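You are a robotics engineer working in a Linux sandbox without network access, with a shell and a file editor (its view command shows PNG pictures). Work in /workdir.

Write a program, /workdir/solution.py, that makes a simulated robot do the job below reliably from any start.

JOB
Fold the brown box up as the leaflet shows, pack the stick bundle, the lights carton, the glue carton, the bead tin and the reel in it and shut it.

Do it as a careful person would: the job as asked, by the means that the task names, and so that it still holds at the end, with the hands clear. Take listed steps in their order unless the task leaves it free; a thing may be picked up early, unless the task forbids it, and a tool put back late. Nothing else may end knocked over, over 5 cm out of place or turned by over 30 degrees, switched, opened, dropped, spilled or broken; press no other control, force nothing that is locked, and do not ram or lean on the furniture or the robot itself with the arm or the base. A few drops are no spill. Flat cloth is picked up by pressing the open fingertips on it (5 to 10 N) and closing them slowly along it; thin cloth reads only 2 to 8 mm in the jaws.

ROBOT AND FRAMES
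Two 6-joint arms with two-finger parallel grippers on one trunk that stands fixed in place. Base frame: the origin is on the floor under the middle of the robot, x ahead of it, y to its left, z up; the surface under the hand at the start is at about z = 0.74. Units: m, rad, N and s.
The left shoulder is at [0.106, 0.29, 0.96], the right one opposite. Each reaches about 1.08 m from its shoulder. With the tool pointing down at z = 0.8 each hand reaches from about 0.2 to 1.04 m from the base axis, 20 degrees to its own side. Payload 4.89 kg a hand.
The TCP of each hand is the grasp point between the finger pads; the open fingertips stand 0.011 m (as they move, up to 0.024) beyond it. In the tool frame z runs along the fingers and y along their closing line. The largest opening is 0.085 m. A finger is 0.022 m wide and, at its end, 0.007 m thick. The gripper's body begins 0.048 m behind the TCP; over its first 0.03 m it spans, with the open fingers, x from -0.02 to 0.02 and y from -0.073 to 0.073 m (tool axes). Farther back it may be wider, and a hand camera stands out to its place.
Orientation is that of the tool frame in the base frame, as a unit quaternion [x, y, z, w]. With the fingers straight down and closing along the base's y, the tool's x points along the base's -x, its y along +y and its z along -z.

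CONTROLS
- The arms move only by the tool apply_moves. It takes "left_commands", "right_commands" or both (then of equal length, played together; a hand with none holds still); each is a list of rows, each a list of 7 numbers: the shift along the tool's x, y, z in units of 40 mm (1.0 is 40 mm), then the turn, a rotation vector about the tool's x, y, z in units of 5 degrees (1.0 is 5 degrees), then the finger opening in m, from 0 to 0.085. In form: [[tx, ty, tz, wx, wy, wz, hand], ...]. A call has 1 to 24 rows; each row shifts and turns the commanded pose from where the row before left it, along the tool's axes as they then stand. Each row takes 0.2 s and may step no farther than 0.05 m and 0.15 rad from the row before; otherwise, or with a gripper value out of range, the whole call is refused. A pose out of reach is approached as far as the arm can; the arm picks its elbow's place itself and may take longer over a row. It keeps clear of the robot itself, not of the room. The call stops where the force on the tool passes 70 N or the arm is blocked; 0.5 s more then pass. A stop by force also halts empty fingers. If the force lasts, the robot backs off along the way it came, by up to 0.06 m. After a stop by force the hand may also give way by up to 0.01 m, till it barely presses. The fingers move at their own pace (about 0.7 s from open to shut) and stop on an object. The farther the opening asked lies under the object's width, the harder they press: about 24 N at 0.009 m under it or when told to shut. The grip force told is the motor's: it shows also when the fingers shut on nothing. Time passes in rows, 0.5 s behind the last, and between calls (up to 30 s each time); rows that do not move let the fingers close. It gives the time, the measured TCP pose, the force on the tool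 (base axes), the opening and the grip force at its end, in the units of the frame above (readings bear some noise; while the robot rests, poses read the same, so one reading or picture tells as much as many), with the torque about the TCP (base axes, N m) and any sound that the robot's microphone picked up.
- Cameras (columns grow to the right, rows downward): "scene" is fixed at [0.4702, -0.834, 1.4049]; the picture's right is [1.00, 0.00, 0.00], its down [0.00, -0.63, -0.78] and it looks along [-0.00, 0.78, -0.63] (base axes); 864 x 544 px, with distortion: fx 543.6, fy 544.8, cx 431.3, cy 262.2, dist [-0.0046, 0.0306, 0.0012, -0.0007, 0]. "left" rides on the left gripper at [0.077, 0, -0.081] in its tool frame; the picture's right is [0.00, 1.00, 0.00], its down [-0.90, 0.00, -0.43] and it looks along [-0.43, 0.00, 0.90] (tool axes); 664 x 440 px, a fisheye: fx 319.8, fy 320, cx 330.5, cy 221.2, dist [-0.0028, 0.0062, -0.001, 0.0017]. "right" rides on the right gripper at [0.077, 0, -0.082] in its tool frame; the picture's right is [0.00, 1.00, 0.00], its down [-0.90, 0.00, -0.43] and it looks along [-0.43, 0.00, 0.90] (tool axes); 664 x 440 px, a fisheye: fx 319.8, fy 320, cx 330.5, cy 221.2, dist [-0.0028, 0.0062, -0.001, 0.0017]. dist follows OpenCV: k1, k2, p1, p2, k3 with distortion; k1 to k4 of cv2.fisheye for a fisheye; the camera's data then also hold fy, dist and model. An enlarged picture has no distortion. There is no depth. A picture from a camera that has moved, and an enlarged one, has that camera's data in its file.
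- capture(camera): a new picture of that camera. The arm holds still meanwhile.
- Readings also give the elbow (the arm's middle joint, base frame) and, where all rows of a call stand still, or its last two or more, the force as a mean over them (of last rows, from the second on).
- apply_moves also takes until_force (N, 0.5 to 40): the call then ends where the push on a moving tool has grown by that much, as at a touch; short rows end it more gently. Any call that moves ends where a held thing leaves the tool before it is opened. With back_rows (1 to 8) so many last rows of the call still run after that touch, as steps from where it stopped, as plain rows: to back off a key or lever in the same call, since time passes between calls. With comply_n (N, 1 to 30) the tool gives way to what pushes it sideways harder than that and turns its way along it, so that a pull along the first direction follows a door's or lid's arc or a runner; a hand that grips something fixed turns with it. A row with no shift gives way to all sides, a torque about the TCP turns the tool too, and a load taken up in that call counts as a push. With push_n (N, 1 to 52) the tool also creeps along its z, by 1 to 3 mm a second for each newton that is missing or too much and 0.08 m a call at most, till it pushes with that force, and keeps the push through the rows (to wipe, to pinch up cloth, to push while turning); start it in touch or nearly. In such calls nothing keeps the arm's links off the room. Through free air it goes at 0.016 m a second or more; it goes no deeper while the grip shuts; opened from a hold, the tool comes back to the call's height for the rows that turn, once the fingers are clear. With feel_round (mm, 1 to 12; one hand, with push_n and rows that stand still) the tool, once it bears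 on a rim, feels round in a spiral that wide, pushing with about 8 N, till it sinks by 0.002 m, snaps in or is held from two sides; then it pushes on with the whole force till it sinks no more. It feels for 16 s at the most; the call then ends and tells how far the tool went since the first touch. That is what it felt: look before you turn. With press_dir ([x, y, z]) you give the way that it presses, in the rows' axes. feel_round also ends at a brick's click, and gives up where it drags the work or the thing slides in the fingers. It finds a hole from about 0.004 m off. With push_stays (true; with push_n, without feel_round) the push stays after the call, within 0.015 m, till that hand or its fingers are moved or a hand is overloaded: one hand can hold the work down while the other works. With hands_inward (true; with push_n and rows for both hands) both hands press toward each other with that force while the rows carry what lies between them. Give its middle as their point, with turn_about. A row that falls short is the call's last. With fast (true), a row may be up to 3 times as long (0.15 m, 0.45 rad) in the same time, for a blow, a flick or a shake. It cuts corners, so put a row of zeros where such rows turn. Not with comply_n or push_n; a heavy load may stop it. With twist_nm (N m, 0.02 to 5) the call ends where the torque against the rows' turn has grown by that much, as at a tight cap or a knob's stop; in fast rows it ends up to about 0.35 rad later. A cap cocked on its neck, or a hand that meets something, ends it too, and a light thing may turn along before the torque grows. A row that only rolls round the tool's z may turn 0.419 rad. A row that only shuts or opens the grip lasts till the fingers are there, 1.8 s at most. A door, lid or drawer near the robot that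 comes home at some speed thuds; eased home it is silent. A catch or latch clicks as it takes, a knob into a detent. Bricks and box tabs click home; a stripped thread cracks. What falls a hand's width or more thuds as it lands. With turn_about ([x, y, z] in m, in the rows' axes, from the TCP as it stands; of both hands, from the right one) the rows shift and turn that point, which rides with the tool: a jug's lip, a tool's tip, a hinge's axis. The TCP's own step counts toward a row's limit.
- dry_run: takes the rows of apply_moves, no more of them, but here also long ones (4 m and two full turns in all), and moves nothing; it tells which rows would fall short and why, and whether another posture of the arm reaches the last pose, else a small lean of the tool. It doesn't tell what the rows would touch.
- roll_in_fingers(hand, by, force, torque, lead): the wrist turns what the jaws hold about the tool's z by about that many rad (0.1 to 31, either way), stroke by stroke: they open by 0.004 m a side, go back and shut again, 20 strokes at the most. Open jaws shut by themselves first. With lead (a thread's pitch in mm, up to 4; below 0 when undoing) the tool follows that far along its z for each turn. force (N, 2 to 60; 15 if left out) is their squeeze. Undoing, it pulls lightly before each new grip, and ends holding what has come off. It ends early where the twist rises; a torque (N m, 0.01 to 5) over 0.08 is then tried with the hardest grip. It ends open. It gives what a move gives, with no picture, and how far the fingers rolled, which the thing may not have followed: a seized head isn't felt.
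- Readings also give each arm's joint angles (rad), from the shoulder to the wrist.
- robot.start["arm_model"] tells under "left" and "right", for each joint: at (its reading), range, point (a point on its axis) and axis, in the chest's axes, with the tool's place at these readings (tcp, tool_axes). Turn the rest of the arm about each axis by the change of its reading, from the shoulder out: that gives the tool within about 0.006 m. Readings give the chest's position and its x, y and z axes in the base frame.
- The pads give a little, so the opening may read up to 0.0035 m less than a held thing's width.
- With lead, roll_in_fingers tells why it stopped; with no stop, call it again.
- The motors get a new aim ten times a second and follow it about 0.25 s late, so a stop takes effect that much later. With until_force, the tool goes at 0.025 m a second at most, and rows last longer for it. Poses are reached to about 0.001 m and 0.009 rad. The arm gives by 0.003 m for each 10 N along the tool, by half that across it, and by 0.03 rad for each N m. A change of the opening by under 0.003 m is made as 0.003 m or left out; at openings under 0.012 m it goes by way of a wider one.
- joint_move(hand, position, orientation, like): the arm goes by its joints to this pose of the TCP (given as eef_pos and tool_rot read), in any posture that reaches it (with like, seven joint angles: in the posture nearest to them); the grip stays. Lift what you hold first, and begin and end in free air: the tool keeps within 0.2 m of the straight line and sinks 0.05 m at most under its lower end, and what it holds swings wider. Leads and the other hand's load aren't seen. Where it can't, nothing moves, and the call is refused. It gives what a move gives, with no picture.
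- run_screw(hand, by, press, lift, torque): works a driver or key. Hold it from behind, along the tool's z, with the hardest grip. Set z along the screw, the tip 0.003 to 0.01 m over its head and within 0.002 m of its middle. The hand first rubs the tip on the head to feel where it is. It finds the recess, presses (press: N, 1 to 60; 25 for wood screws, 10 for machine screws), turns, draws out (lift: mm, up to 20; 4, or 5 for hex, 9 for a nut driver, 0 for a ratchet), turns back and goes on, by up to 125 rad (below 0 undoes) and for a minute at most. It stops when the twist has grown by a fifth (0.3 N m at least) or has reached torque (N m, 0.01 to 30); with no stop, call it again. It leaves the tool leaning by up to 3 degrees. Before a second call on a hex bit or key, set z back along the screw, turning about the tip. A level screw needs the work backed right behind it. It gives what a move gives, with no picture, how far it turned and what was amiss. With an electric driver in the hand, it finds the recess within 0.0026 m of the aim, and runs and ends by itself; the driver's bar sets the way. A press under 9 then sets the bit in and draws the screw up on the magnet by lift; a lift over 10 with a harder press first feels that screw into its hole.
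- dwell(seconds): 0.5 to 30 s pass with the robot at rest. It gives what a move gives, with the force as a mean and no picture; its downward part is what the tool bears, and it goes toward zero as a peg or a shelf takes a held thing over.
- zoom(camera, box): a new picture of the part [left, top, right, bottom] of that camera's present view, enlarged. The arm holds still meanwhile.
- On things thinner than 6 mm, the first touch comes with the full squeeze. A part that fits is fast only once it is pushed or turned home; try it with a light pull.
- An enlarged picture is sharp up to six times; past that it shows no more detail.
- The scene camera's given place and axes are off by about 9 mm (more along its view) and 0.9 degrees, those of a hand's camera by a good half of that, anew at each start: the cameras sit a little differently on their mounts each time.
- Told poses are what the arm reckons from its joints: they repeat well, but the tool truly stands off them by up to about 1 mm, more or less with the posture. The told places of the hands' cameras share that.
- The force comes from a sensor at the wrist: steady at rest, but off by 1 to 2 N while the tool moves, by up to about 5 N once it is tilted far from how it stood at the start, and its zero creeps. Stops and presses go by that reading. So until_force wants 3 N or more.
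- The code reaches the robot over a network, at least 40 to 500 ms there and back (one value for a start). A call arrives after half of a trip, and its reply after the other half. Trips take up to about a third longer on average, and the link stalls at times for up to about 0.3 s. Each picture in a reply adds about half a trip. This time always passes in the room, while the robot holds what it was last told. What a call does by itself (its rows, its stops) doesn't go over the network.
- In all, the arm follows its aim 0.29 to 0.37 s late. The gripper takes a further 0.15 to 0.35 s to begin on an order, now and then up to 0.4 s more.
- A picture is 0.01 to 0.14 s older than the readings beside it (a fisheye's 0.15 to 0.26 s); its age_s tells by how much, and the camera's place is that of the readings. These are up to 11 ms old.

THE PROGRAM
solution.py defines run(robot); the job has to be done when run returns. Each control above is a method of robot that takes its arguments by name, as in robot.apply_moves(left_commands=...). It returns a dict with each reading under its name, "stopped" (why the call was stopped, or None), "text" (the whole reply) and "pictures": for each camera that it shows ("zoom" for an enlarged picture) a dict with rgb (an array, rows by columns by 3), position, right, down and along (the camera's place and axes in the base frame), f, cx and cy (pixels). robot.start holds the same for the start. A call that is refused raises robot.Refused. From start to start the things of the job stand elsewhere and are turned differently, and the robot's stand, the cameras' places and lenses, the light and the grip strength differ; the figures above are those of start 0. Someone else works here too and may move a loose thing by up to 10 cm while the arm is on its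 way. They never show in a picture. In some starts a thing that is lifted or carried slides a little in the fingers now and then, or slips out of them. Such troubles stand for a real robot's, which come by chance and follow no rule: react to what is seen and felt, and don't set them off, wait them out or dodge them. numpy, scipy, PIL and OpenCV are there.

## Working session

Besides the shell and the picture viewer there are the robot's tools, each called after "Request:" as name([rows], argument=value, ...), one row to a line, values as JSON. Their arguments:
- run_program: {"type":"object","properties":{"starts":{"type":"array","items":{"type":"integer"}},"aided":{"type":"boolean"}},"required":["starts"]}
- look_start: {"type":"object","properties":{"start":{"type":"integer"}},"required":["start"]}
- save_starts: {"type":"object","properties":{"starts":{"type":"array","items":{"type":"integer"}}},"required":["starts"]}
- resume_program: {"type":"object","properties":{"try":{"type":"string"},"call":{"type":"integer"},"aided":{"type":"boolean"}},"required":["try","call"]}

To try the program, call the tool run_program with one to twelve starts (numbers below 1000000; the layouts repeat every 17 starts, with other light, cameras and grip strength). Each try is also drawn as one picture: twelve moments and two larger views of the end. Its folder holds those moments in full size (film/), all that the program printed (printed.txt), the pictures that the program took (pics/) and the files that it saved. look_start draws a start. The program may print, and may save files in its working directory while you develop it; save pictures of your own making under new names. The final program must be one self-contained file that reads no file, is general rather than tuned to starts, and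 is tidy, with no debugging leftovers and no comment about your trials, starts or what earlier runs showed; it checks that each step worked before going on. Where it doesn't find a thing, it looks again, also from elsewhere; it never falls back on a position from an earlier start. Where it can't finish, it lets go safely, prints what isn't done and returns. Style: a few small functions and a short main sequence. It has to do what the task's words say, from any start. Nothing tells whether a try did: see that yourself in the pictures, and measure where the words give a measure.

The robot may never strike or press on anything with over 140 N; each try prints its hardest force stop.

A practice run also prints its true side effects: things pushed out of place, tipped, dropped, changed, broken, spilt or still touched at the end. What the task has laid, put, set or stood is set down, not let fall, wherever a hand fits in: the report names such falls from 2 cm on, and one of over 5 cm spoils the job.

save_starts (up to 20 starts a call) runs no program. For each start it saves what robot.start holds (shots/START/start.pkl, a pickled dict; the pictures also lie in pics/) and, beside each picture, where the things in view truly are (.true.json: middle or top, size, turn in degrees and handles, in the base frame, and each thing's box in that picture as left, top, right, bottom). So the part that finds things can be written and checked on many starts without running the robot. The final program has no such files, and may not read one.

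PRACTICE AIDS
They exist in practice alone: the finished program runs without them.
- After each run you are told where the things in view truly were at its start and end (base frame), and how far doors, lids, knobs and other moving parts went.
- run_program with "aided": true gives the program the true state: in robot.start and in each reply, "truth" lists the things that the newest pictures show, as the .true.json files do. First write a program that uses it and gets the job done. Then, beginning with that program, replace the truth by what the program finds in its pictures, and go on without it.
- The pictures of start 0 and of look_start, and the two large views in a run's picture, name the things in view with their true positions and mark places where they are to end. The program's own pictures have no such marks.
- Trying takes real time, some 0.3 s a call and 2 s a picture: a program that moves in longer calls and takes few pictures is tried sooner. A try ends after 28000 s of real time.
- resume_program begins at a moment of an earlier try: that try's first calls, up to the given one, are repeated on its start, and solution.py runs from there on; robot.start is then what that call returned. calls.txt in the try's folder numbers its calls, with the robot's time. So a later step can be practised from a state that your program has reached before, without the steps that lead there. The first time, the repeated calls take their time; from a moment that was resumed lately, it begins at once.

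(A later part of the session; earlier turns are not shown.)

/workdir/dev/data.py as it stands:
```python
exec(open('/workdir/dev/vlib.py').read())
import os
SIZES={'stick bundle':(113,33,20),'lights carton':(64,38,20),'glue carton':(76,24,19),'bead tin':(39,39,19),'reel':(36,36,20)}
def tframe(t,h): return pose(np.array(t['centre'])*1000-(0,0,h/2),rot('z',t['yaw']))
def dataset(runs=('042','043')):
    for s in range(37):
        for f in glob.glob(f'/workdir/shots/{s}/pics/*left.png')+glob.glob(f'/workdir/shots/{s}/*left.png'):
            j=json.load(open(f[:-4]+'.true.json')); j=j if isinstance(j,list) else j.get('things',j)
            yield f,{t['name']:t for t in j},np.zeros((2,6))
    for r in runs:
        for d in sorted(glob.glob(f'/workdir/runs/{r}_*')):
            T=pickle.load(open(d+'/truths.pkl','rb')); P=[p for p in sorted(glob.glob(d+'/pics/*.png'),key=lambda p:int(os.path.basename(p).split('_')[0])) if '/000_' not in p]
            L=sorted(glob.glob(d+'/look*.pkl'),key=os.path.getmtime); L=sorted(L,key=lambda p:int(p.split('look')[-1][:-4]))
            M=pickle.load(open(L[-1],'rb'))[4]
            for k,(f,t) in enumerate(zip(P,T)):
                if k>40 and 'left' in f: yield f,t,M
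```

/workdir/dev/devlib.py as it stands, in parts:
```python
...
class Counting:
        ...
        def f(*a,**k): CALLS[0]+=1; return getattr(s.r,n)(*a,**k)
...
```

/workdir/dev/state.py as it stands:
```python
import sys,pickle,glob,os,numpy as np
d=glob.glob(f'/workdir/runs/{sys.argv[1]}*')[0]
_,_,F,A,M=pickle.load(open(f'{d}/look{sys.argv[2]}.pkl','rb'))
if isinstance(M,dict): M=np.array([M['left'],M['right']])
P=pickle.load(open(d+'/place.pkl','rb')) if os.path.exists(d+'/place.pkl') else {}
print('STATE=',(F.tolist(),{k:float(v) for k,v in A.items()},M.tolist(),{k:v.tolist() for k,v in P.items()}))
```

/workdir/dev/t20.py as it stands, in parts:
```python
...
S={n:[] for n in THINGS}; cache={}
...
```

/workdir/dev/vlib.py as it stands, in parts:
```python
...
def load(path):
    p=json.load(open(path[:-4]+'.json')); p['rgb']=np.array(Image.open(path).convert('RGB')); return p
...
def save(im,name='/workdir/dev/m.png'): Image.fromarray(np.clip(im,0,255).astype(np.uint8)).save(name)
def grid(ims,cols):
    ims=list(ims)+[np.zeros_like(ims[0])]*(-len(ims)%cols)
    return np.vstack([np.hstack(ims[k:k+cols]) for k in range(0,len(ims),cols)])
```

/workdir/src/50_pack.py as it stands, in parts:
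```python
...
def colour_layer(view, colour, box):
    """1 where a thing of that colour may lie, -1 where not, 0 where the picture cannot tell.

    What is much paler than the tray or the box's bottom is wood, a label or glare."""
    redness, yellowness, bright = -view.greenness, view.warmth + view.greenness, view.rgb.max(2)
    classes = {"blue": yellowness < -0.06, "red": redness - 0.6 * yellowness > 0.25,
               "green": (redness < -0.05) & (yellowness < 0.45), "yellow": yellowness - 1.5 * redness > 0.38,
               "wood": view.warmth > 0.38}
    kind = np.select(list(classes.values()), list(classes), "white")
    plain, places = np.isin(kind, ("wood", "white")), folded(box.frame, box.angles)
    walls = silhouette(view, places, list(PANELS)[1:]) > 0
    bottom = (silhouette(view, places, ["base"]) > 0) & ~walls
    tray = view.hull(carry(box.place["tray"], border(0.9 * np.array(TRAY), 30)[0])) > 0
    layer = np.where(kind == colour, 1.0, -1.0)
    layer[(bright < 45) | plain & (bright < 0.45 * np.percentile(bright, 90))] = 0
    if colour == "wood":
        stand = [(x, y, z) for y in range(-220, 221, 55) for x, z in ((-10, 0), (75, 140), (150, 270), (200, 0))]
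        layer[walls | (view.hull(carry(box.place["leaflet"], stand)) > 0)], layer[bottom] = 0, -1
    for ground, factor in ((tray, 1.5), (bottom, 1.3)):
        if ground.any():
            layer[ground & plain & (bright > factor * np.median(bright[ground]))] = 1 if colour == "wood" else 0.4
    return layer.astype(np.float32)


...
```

```bash
cd /workdir && sed -i 's/\] = 1 if colour == "wood" else 0.4/] = colour == "wood"/' src/50_pack.py && sed -i 's/What is much paler than the tray or the box.s bottom is wood, a label or glare./What is much paler than the tray or the box'"'"'s bottom is wood, or else a label or glare./' src/50_pack.py && cat >> dev/t20.py <<'E'
F=[]
for n,v in S.items(): F+=[x[3] for x in sorted(v,key=lambda x:x[1]) if x[0]][:3]
F=list(dict.fromkeys(F))[:9]; print(F)
save(cv2.resize(grid([load('/workdir/'+f.replace('/000','/pics/000') if 'shots' in f else '/workdir/'+os.path.dirname(f)+'/pics/'+os.path.basename(f))['rgb'] for f in F],3),None,fx=0.7,fy=0.7,interpolation=cv2.INTER_AREA))
E
python3 dev/t20.py | cut -c1-420
```

```text
stick bundle 50 [0.45 0.48 0.73 0.9 ] [(0.45, -1, 'runs/043_start0/503_left.png'), (0.47, -1, 'shots/31/000_left.png'), (0.48, -1, 'runs/043_start0/506_left.png'), (0.48, -1, 'shots/3/000_left.png')] WRONG [(0.55, 141, 'shots/25/000_left.png')] off [(0.53, -1, 'runs/042_start10/438_left.png'), (0.52, -1, 'runs/043_start5/496_left.png')]
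lights carton 58 [0.17 0.38 0.56 0.76] [(0.17, -1, 'shots/23/000_left.png'), (0.34, -1, 'shots/20/000_left.png'), (0.38, -1, 'shots/19/000_left.png'), (0.38, -1, 'shots/2/000_left.png')] WRONG [] off [(0.39, -1, 'runs/042_start10/462_left.png'), (0.38, -1, 'runs/043_start0/562_left.png')]
glue carton 67 [0.23 0.35 0.57 0.73] [(0.23, -1, 'shots/23/000_left.png'), (0.33, -1, 'shots/22/000_left.png'), (0.33, -1, 'shots/6/000_left.png'), (0.34, -1, 'shots/12/000_left.png')] WRONG [] off [(0.44, -1, 'runs/043_start5/547_left.png'), (0.44, -1, 'runs/043_start5/523_left.png')]
bead tin 75 [0.17 0.38 0.61 0.69] [(0.17, -1, 'shots/23/000_left.png'), (0.31, -1, 'shots/6/000_left.png'), (0.37, -1, 'runs/043_start0/515_left.png'), (0.37, -1, 'shots/12/000_left.png')] WRONG [(0.57, 19, 'shots/2/000_left.png')] off [(0.5, -1, 'runs/043_start5/547_left.png'), (0.5, -1, 'runs/043_start0/619_left.png')]
reel 84 [0.36 0.49 0.84 0.96] [(0.36, -1, 'shots/22/000_left.png'), (0.36, -1, 'shots/6/000_left.png'), (0.39, -1, 'shots/5/000_left.png'), (0.4, -1, 'runs/043_start0/515_left.png')] WRONG [(0.69, 84, 'runs/043_start0/518_left.png'), (0.94, 145, 'shots/2/000_left.png')] off []
['runs/043_start0/503_left.png', 'shots/31/000_left.png', 'shots/3/000_left.png', 'shots/23/000_left.png', 'shots/20/000_left.png', 'shots/2/000_left.png', 'shots/6/000_left.png', 'shots/22/000_left.png', 'shots/12/000_left.png']
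```

View /workdir/dev/m.png

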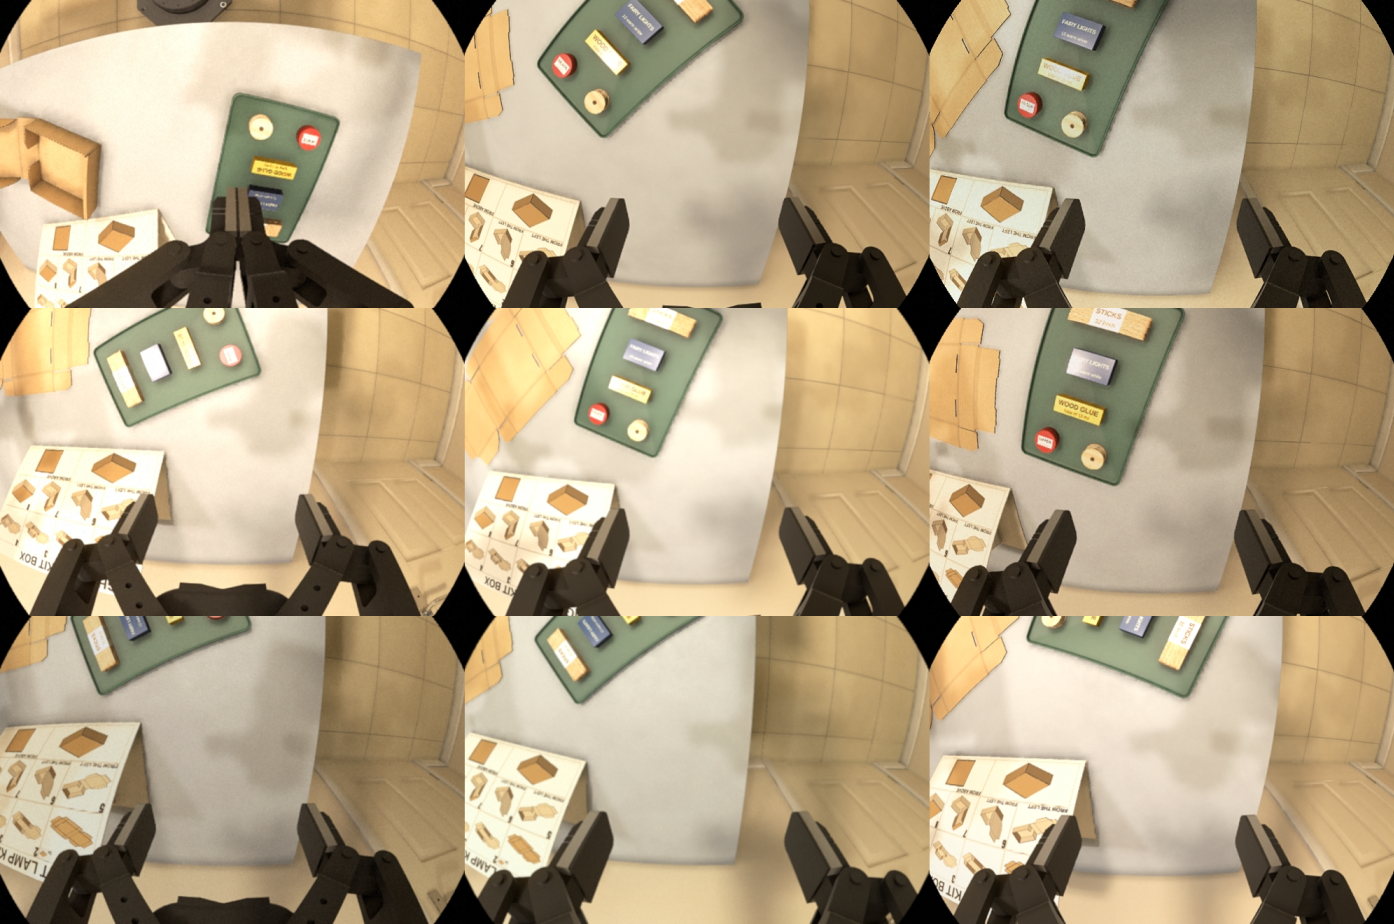

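```bash
cd /workdir && ls && ls src dev && cat dev/build.sh && wc -l src/* && cat src/10_motion.py
```

```text
__pycache__
dev
pics
runs
shots
solution.py
src
start0
dev:
build.sh
cam.py
data.py
devlib.py
e1.py
fold_run031.py
l.sh
last.sh
layouts.pkl
layouts2.pkl
lg.sh
lib0.py
m.png
m2.png
main.py
main_run031.py
mont.py
packopt.py
probe.py
src_run043
stat1.py
state.py
t1.py
t10.py
t11.py
t12.py
t13.py
t14.py
t15.py
t16.py
t17.py
t18.py
t19.py
t2.py
t20.py
t3.py
t4.py
t5.py
t6.py
t7.py
t8.py
t9.py
vlib.py
x1.py
x2.py
x3.py
x4.py
x5.py
x6.py
x7.py
x8.py
x9.py

src:
10_motion.py
20_view.py
25_box.py
30_scene.py
35_room.py
40_fold.py
50_pack.py
60_shut.py
70_main.py
#!/bin/bash
# usage: build.sh [STAGES] [main] [run look#]   (dev build: drops '# final' lines; a main overrides run)
cd /workdir; (cat src/[0-8]*.py | grep -v '# final$'; cat dev/devlib.py; echo "STAGES='$1'"
[ -n "$3" ] && python3 dev/state.py $3 $4
[ -n "$2" ] && cat $2) > solution.py; python3 -m py_compile solution.py
  212 src/10_motion.py
  101 src/20_view.py
  172 src/25_box.py
   58 src/30_scene.py
  160 src/35_room.py
  218 src/40_fold.py
  220 src/50_pack.py
   56 src/60_shut.py
   56 src/70_main.py
 1253 total
from contextlib import suppress
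from functools import partial

import cv2
import numpy as np
from scipy.optimize import least_squares, minimize
from scipy.spatial.transform import Rotation

HANDS = ("left", "right")
SIDES = {"left": 1, "right": -1}
DOWN = np.diag([-1.0, 1.0, -1.0])
TABLE_Z = 740.0


class Failed(Exception):
    """A step that could not be done."""


class OutOfReach(Failed):
    """A move that an arm could not follow."""


# ---------------------------------------------------------------- poses (mm, degrees)

def sin(degrees):
    return np.sin(np.radians(degrees))


def cos(degrees):
    return np.cos(np.radians(degrees))


def rot(axis, degrees):
    return Rotation.from_euler(axis, degrees, degrees=True).as_matrix()


def pose(position=(0, 0, 0), rotation=np.eye(3)):
    matrix = np.eye(4)
    matrix[:3, :3], matrix[:3, 3] = rotation, position
    return matrix


def carry(frame, points):
    return np.asarray(points, float) @ frame[:3, :3].T + frame[:3, 3]


def tip_length(opening):
    """How far the fingertips stand beyond the TCP."""
    return np.sqrt(57.15 ** 2 - (opening / 2 - 5.6) ** 2) - 32.65


def tips(frame, point, rotation, opening, at=(0, 0, 0)):
    """Waypoint that puts `at` (tool axes, from midway between the fingertips) on a point of a frame."""
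    tcp = np.asarray(point, float) - rotation @ (np.asarray(at, float) + [0, 0, tip_length(opening)])
    return frame @ pose(tcp, rotation), opening


def shifted(waypoint, by):
    return pose(by) @ waypoint[0], waypoint[1]


def unit(vector):
    return vector / np.linalg.norm(vector, axis=-1, keepdims=True)


def leaned(about_x=0.0, about_y=0.0, yaw=0.0):
    return rot("x", about_x) @ rot("y", about_y) @ rot("z", yaw) @ DOWN


def from_base(hand, point):
    return (point - (60, 420 * SIDES[hand], 0)) * (1, 1, 0)


def within_reach(hand, frame, point, yaw=0.0, opening=0.0):
    """Waypoint with the fingers down, leaning only as far as the arm needs to reach it with ease."""
    away = frame[:3, :3].T @ from_base(hand, carry(frame, point))
    distance = np.linalg.norm(away)
    lean = np.clip((distance - np.clip(distance, 330, 760)) / 266, -0.36, 0.36)
    turn = Rotation.from_rotvec(np.cross(unit(away), (0, 0, 1)) * lean).as_matrix()
    return tips(frame, point, turn @ leaned(yaw=yaw), opening)


def posture(hand, matrix):
    """For TCP poses: the wrist's distance from the arm's base axis, the arm's stretch and its last joint's angle."""
    side = SIDES[hand]
    wrist = matrix[..., :3, 3] - 242 * matrix[..., :3, 2] - (60, 420 * side, 960)
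    radius = np.hypot(wrist[..., 0], wrist[..., 1])
    heading = np.arctan2(wrist[..., 1], wrist[..., 0]) + side * np.arcsin(np.minimum(134 / radius, 1))
    across = np.stack([-np.sin(heading), np.cos(heading), 0 * heading], -1)
    axis = unit(np.cross(across, matrix[..., :3, 2]))
    stretch = np.linalg.norm(wrist + 134 * side * across + 100 * axis, axis=-1)
    twist = np.arctan2((axis * matrix[..., :3, 1]).sum(-1), (axis * matrix[..., :3, 0]).sum(-1))
    return radius, stretch, np.degrees(twist)


# ---------------------------------------------------------------- the arms

class Arms:
    """Turns lists of waypoints (TCP pose, opening) into rows and keeps the commanded poses."""

    def __init__(self, robot):
        self.robot = robot
        self.reading = robot.start
        self.aim = {h: (self.tcp(h), min(85.0, self.opening(h))) for h in HANDS}
        self.mounts = np.zeros((2, 6))
        self.travel_height = 890.0
        self.reserve = 0.0
        self.carrying = self.clicked = False

    def tcp(self, hand):
        rotation = Rotation.from_quat(self.reading[hand + "_tool_rot"]).as_matrix()
        return pose(1000 * np.array(self.reading[hand + "_eef_pos"]), rotation)

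    def opening(self, hand):
        return 1000 * self.reading[hand + "_width"]

    def force(self, hand):
        return np.array(self.reading[hand + "_force"])

    def wait(self, seconds):
        self.reading = self.robot.dwell(seconds=seconds)

    def go(self, step=40.0, touch=None, **paths):
        """Move through the waypoints, `step` mm a row. With `touch` (N), tell whether a touch ended it."""
        rows = self._spread({h: p if isinstance(p, list) else [p] for h, p in paths.items()}, step)
        options = {"until_force": touch} if touch else {}
        while rows:
            commands = {h + "_commands": self._commands(h, [r[h] for r in rows[:24]]) for h in rows[0]}
            self.reading = self.robot.apply_moves(**commands, **options)
            why = self.reading["stopped"]
            self.aim.update(rows[:24][-1])
            self.clicked |= "click" in self.reading["text"]
            if "out of reach" in self.reading["text"]:
                log("REACH", [l for l in self.reading["text"].split("\n") if "out of reach" in l])  # dev
                self.aim = {h: (self.tcp(h), self.aim[h][1]) for h in HANDS}
                raise OutOfReach("a pose was out of the arm's reach")
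            if not why:
                rows = rows[24:]
                continue
            log("STOP", why[:150])  # dev
            idle = dict(self.aim)
            self.aim = {h: (self.tcp(h), self.aim[h][1]) for h in HANDS}
            if touch and "as much as was asked" in why:
                return True
            if "left the tool" not in why or self.carrying:
                raise Failed("a move was stopped: " + why)
            rows = [{**idle, **r} for r in rows[int(why.split("row ")[1].split()[0]) - 1:]]
        return False

    def _spread(self, paths, step):
        rows, now = [], {h: self.aim[h] for h in paths}
        for k in range(max(map(len, paths.values()))):
            goal = {h: p[min(k, len(p) - 1)] for h, p in paths.items()}
            shift = {h: goal[h][0][:3, 3] - now[h][0][:3, 3] for h in paths}
            turn = {h: Rotation.from_matrix(now[h][0][:3, :3].T @ goal[h][0][:3, :3]) for h in paths}
            count = 1 + int(max(max(np.linalg.norm(shift[h]) / step, turn[h].magnitude() / 0.14) for h in paths))
            for part in np.arange(1, count + 1) / count:
                rows.append({h: (pose(now[h][0][:3, 3] + part * shift[h],
                                      now[h][0][:3, :3] @ (turn[h] ** part).as_matrix()),
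                                 now[h][1] + part * (goal[h][1] - now[h][1])) for h in paths})
            now = goal
        return rows

    def _commands(self, hand, waypoints):
        commands, before = [], self.aim[hand][0]
        for matrix, opening in waypoints:
            change, before = np.linalg.inv(before) @ matrix, matrix
            turn = Rotation.from_matrix(change[:3, :3]).as_rotvec(degrees=True)
            commands.append([*map(float, change[:3, 3] / 40), *map(float, turn / 5),
                             float(np.clip(opening, 0, 85)) / 1000])
        return commands

    def over(self, hand, waypoint, height):
        """Path that rises to a height, crosses over and comes down on a waypoint."""
        def raised(w):
            return shifted(w, (0, 0, max(0.0, height - w[0][2, 3])))
        (start, opening), goal = raised(self.aim[hand]), raised(waypoint)
        half = Rotation.from_matrix(start[:3, :3].T @ goal[0][:3, :3]) ** 0.5
        middle = pose((start[:3, 3] + goal[0][:3, 3]) / 2, start[:3, :3] @ half.as_matrix())
        if abs(posture(hand, middle)[2] - (posture(hand, start)[2] + posture(hand, goal[0])[2]) / 2) > 90:
            middle = middle @ pose(rotation=rot("z", 180))
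        return [(start, opening), (middle, opening), goal, waypoint]

    def glide(self, **paths):
        """Moves through free air and comes to rest; the pose then measured counts as the commanded one."""
        self.go(**{h: path + path[-1:] * 2 for h, path in paths.items()})
        self.aim.update({h: (self.tcp(h), self.aim[h][1]) for h in paths})

    def travel(self, **waypoints):
        self.glide(**{h: self.over(h, w, self.travel_height) for h, w in waypoints.items()})

    def hover(self, frame, yaw=0.0, **points):
        """Takes hands, fingers down, as near to points of a frame as the arms can get."""
        goals = {h: within_reach(h, frame, point, yaw) for h, point in points.items()}
        with suppress(OutOfReach):
            self.travel(**{h: shifted(goal, min(0, 790 - posture(h, goal[0])[1]) * unit(from_base(h, goal[0][:3, 3])))
                           for h, goal in goals.items()})

    def rise(self, hand):
        height = max(0.0, self.travel_height - self.aim[hand][0][2, 3])
        self.go(step=20, **{hand: shifted(self.aim[hand], (0, 0, height))})

    def let_go(self):
        """Sets down what is carried, opens fingers that grip and lifts the hands clear."""
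        if self.carrying:
            self.carrying = False
            self.go(touch=4, left=shifted(self.aim["left"], (0, 0, TABLE_Z + 26 - self.aim["left"][0][2, 3])))
        for hand in HANDS:
            if self.opening(hand) > self.aim[hand][1] + 2:
                self.go(**{hand: [(self.aim[hand][0], self.opening(hand) + 12)] * 3})
        for hand in HANDS:
            self.rise(hand)
```

```bash
cd /workdir && cat src/20_view.py src/25_box.py
```

```text
# ---------------------------------------------------------------- pictures

def on_table(x, y, angle):
    return pose((x, y, TABLE_Z), rot("z", angle))


def heading(frame):
    return np.degrees(np.arctan2(frame[1, 0], frame[0, 0]))


def apart(one, other, per_degree):
    change = np.linalg.inv(one) @ other
    return np.linalg.norm(change[:3, 3]) + per_degree * abs(heading(change))


class View:
    """A hand camera's picture and its colour classes."""

    def __init__(self, picture, hand, mounts):
        self.lens, self.row, self.mounts = picture, HANDS.index(hand), mounts
        self.told = pose(1000 * np.array(picture["position"]),
                         Rotation.from_matrix(np.transpose([picture[k] for k in ("right", "down", "along")])).as_matrix())
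        self.rgb = picture["rgb"].astype(np.float32)
        red, green, blue = np.moveaxis(np.log(self.rgb + 5), 2, 0)
        self.warmth, self.greenness = red - blue, green - red
        self.lit = self.rgb.max(2) > 90
        self.tan = self.lit * np.clip((self.warmth - 0.36) / 0.15, -1, 1)
        self.green = (self.rgb.max(2) > 40) * np.clip((self.greenness - 0.1) / 0.08, -1, 1)

    def camera(self):
        mount = self.mounts[self.row]
        return self.told @ pose(mount[:3], Rotation.from_rotvec(mount[3:], degrees=True).as_matrix())

    def project(self, points):
        local, lens = carry(np.linalg.inv(self.camera()), points), self.lens
        radius = np.hypot(local[..., 0], local[..., 1]) + 1e-9
        angle = np.arctan2(radius, local[..., 2])
        scale = angle * np.polyval([*lens["dist"][::-1], 1], np.minimum(angle, 1.5) ** 2) / radius
        return local[..., :2] * scale[..., None] * (lens["f"], lens["fy"]) + (lens["cx"], lens["cy"])

    def sample(self, layer, pixels):
        return cv2.remap(layer.astype(np.float32), pixels.astype(np.float32), None, cv2.INTER_LINEAR)

    def hull(self, points):
        """How much of each pixel the convex hull of some points covers."""
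        corners = cv2.convexHull(np.rint(16 * self.project(points)).astype(np.int32))
        return cv2.fillConvexPoly(np.zeros(self.lit.shape, np.uint8), corners, 255, cv2.LINE_AA, 4) / np.float32(255)

    def plan(self, layer, frame, half, cell, height=0.0):
        """A layer as seen from straight above, on a level square round a frame; rows run along its y."""
        steps = np.arange(-(half // cell), half // cell + 1) * cell
        x, y = np.meshgrid(steps, steps)
        return self.sample(layer, self.project(carry(frame, np.dstack([x, y, np.full(x.shape, height)]))))


def snap(arms, hand):
    arms.wait(0.5)
    reply = arms.robot.capture(camera=hand)
    note_truth(reply, hand)  # dev
    return View(reply["pictures"][hand], hand, arms.mounts)


def search(layers, points, weights, centre, span, cell, angles):
    """Where near a frame a template of weighted points agrees best with a layer of each view, and how well (1 is fully)."""
    points = np.asarray(points, float)
    rim, size = int(np.hypot(*points.T[:2]).max() // cell) + 1, 2 * (span // cell) + 1
    plans, best = {}, (-1, centre)
    for z in set(points[:, 2]):
        stack = np.array([view.plan(layer, centre, span + rim * cell, cell, z) for view, layer in layers.items()])
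        plans[z] = stack.sum(0) / np.maximum((stack != 0).sum(0), 1)
    for angle in angles:
        corners = np.rint((points @ rot("z", angle).T)[:, :2] / cell).astype(int) + rim
        score = sum(w * plans[z][j:j + size, i:i + size] for (i, j), z, w in zip(corners, points[:, 2], weights))
        j, i = np.array(np.unravel_index(score.argmax(), score.shape)) - size // 2
        if score.max() / len(points) > best[0]:
            best = score.max() / len(points), centre @ pose((i * cell, j * cell, 0), rot("z", angle))
    return best[1], best[0]


def border(corners, spacing):
    """Points along a polygon's edges, and the outward normals there."""
    corners = np.asarray(corners, float)
    edges = np.roll(corners, -1, 0) - corners
    sense = np.sign(cv2.contourArea(corners.astype(np.float32), True))
    points, normals = [], []
    for corner, edge in zip(corners, edges):
        count = int(np.ceil(np.linalg.norm(edge) / spacing))
        points += [(*(corner + edge * (k + 0.5) / count), 0) for k in range(count)]
        normals += [sense * unit(np.array([edge[1], -edge[0], 0]))] * count
    return np.array(points), np.array(normals)


def straddling(points, normals, width):
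    """Template of points just inside an outline (weight 1) and just outside it (weight -1)."""
    return np.r_[points - width * normals, points + width * normals], np.repeat([1, -1], len(points))


def rectangle(left, right, low, high):
    return [(left, low), (right, low), (right, high), (left, high)]


# ---------------------------------------------------------------- the box
# Its frame lies under the middle of the base; y points to the front wall, and the lid lies toward -y.

CARD = 3.0
SIDE_X, WALL_Y, EAR_Y, WING_X = 81.3, 86.7, 83.2, 75.7
LID_Y, FLAP_Y, TUCK = -137.8, -300.8, 42.3


def blank():
    """Each panel's parent, crease (a point on it and the way across it) and outline in the flat blank."""
    panels = {
        "base": (None, (0, -WALL_Y), (0, 1), rectangle(-SIDE_X, SIDE_X, -WALL_Y, WALL_Y)),
        "front": ("base", (0, WALL_Y), (0, 1), rectangle(-83, 83, WALL_Y, 137.6)),
        "rim": ("front", (0, 137.6), (0, 1), rectangle(-79, 79, 137.6, 144.4)),
        "inner": ("rim", (0, 144.4), (0, 1), [(79, 144.4), (76.3, 194), (-76.3, 194), (-79, 144.4)]),
        "back": (None, (0, -WALL_Y), (0, -1), rectangle(-83, 83, LID_Y, -WALL_Y)),
        "lid": ("back", (0, LID_Y), (0, -1), rectangle(-77.5, 77.5, FLAP_Y, LID_Y)),
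        "flap": ("lid", (0, FLAP_Y), (0, -1), [(72, FLAP_Y), (-72, FLAP_Y), (-60, -343), (60, -343)])}
    ear = np.array([(84.5, EAR_Y), (131, EAR_Y), (130.7, 123.5), (121, 143), (84.5, 143)])
    wing = np.array([(WING_X, -143.3), (96, -154), (109, -170), (119.4, -192), (119.2, -277.8), (WING_X, -295)])
    for side in (-1, 1):
        panels["tab", side] = "inner", (0, 194), (0, 1), rectangle(side * 30, side * 62, 193, 196.8)
        panels["side", side] = "base", (side * SIDE_X, 0), (side, 0), rectangle(side * SIDE_X, side * 132.8, -84.7, 84.7)
        panels["wing", side] = "lid", (side * WING_X, 0), (side, 0), wing * (side, 1)
        for end in (-1, 1):
            panels["ear", side, end] = ("side", side), (0, end * EAR_Y), (0, end), ear * (side, end)
    return panels


PANELS = blank()
BORDERS = {name: border(panel[3], 6) for name, panel in PANELS.items()}


def folded(frame, angles):
    """For each panel, the matrix that takes it from the flat blank to where it is."""
    places = {None: frame}
    for name, (parent, point, across, _) in PANELS.items():
        crease = np.array([*point, CARD / 2])
        turn = Rotation.from_rotvec(np.array([across[1], -across[0], 0]) * angles.get(name, 0), degrees=True).as_matrix()
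        places[name] = places[parent] @ pose(crease - turn @ crease, turn)
    return places


def silhouette(view, places, names=PANELS):
    mask = np.zeros(view.lit.shape, np.uint8)
    for name in names:
        for height in (0, CARD):
            pixels = view.project(carry(places[name], BORDERS[name][0] + (0, 0, height)))
            cv2.fillPoly(mask, [np.rint(16 * pixels).astype(np.int32)], 1, shift=4)
    return cv2.morphologyEx(mask, cv2.MORPH_CLOSE, np.ones((3, 3)))


def find_edges(view, places, reach):
    """Pairs points of the box's outline with card-to-table edges up to `reach` pixels off."""
    mask, steps = silhouette(view, places), np.arange(-reach - 3, reach + 3.1, 0.5)
    parts, pixels, ways = [], [], []
    for name, (points, normals) in BORDERS.items():
        low, high, ahead = (view.project(carry(places[name], points + shift))
                            for shift in (0, (0, 0, CARD), np.cross(normals, (0, 0, 1))))
        across = unit(ahead - low) @ [[0, 1], [-1, 0]]
        for way in (across, -across):
            upper = ((high - low) * way).sum(1) > 0
            start = np.where(upper[:, None], high, low)
            line = start[:, None] + steps[:, None] * way[:, None]
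            outer = ~view.sample(mask, line[:, (steps > 1.6) & (steps < 6)]).any(1)
            warmth, lit = view.sample(view.warmth, line), view.sample(view.lit, line) > 0.5
            drop = warmth[:, 4:-8] - warmth[:, 8:-4]
            valid = lit[:, :-12] & lit[:, 12:] & (warmth[:, :-12] > 0.36) & (abs(warmth[:, 12:] - 0.16) < 0.22)
            peak = (drop * valid - 0.005 * abs(steps[6:-6])).argmax(1)[:, None]
            slope = np.maximum(-np.diff(np.take_along_axis(warmth, peak + np.arange(2, 11), 1)), 1e-6) ** 2
            offset = steps[peak + 6] + slope @ np.arange(-1.75, 2, 0.5)[:, None] / slope.sum(1, keepdims=True)
            good = outer & (np.take_along_axis(drop * valid, peak, 1)[:, 0] > 0.18)
            parts.append((name, (points + np.outer(upper, (0, 0, CARD)))[good]))
            pixels.append((start + offset * way)[good])
            ways.append(way[good])
    return parts, np.concatenate(pixels), np.concatenate(ways)


def fit(views, frame, angles, loose=(), calibrate=False):
    """Adjusts the box's place, its loose creases and, if asked, the cameras' mounts to the edges that are seen.

    Returns the frame, the angles and the fewest outline points that lie on an edge in any of the views."""
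    spread = np.r_[50, 50, 20, [4] * len(loose), [4, 4, 4, 0.4, 0.4, 0.4] * 2 * calibrate]

    def state(x):
        if calibrate:
            views[0].mounts[:] = x[-12:].reshape(2, 6)
        return frame @ pose((*x[:2], 0), rot("z", x[2])), {**angles, **{n: angles[n] + d for n, d in zip(loose, x[3:])}}

    def misses(x):
        places = folded(*state(x))
        return [((view.project(np.concatenate([carry(places[name], points) for name, points in parts])) - pixels) * ways).sum(1)
                for view, (parts, pixels, ways) in zip(views, edges)]
    x = np.zeros(len(spread))
    for reach in (14, 6, 3):
        edges = [find_edges(view, folded(*state(x)), reach) for view in views]
        x = least_squares(lambda x: np.concatenate(misses(x) + [x / spread]), x, loss="cauchy", f_scale=reach / 4,
                          x_scale=np.minimum(spread, 3), max_nfev=12).x
    return (*state(x), min(int((abs(miss) < 1.3).sum()) for miss in misses(x)))


def align(view, frame, angles):
    """The box's place to a few millimetres, also if it has been moved some way."""
    shape = (view.plan(silhouette(view, folded(frame, angles)), frame, 520, 4) > 0.5).astype(np.uint8)
    bands = [np.argwhere(band)[::7, ::-1] * 4 - 520
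             for band in (shape - cv2.erode(shape, np.ones((7, 7))), cv2.dilate(shape, np.ones((7, 7))) - shape)]
    points = np.pad(np.concatenate(bands), ((0, 0), (0, 1)))
    return search({view: view.tan}, points, np.repeat([1, -1], [len(b) for b in bands]), frame, 140, 4, range(-30, 31, 2))[0]


def crease_angle(view, frame, angles, name):
    """The angle of a crease at which the box covers most card and least table; the expected one where all are alike."""
    def cover(angle):
        return view.tan[silhouette(view, folded(frame, {**angles, name: angle})) > 0].sum() - abs(angle - angles[name])
    return max(range(0, 111, 5), key=cover)


class Box:
    """Where the box is and how its panels stand, as the hand cameras last saw it."""

    def __init__(self, arms, place):
        self.arms, self.place = arms, place
        self.frame, self.angles = place["box"], dict.fromkeys(PANELS, 0.0)

    def view(self, hand, point, yaw=0.0):
        self.arms.hover(self.frame, yaw, **{hand: point})
        return snap(self.arms, hand)

    def measure(self, view, expected=()):
        """Measures the box anew, and the creases named with their expected angles; tells how far it had moved."""
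        angles = {**self.angles, **dict(expected)}
        loose = {*expected, *(n for n in (("side", 1), ("side", -1), "base", "back") if 5 < angles[n] != 90)}
        frame, _, agreeing = fit([view], align(view, self.frame, angles), angles, loose)
        for name in expected:
            angles[name] = crease_angle(view, frame, angles, name)
        frame, angles, agreeing = fit([view], frame, angles, loose)
        note_look(self, frame, angles, agreeing)  # dev
        if agreeing < 45:
            return None
        before, self.frame, self.angles = self.frame, frame, angles
        return apart(before, frame, 2)

    def look(self, hand, y=0.0, expected=()):
        """Measures the box from above, and from other places if the first picture is unclear."""
        low = self.arms.travel_height - TABLE_Z + 40
        for point in ((-10, y, low), (-50, y, low + 70), (30, y, low + 110)):
            moved = self.measure(self.view(hand, point), expected)
            if moved is not None:
                return moved
        raise Failed("the box could not be made out")

    def park(self, *hands):
        for hand in hands:
            self.arms.rise(hand)
        self.arms.hover(self.frame, **{h: (-20, 300 * SIDES[h], 250) for h in hands})

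    def calibrate(self):
        """Finds how the cameras sit on their mounts, from pictures of the blank from far apart and turned about."""
        views = []
        for hand, side in SIDES.items():
            x, y, _ = from_base(hand, self.frame[:3, 3])
            facing = np.degrees(np.arctan2(y, x)) - heading(self.frame) + 12 * side
            views += [self.view(hand, (0, y * side - 40, z), yaw)
                      for y, z, yaw in ((210, 230, 0), (60, 260, facing + 100), (60, 260, facing - 100), (-40, 180, 0))]
            self.park(hand)
        self.arms.mounts[:] = 0
        self.frame, _, agreeing = fit(views, align(views[-1], self.frame, self.angles), self.angles, calibrate=True)
        note_look(self, self.frame, self.angles, agreeing); log("mount", self.arms.mounts.ravel())  # dev
        if agreeing < 60:
            raise Failed("the pictures of the blank do not agree")
```

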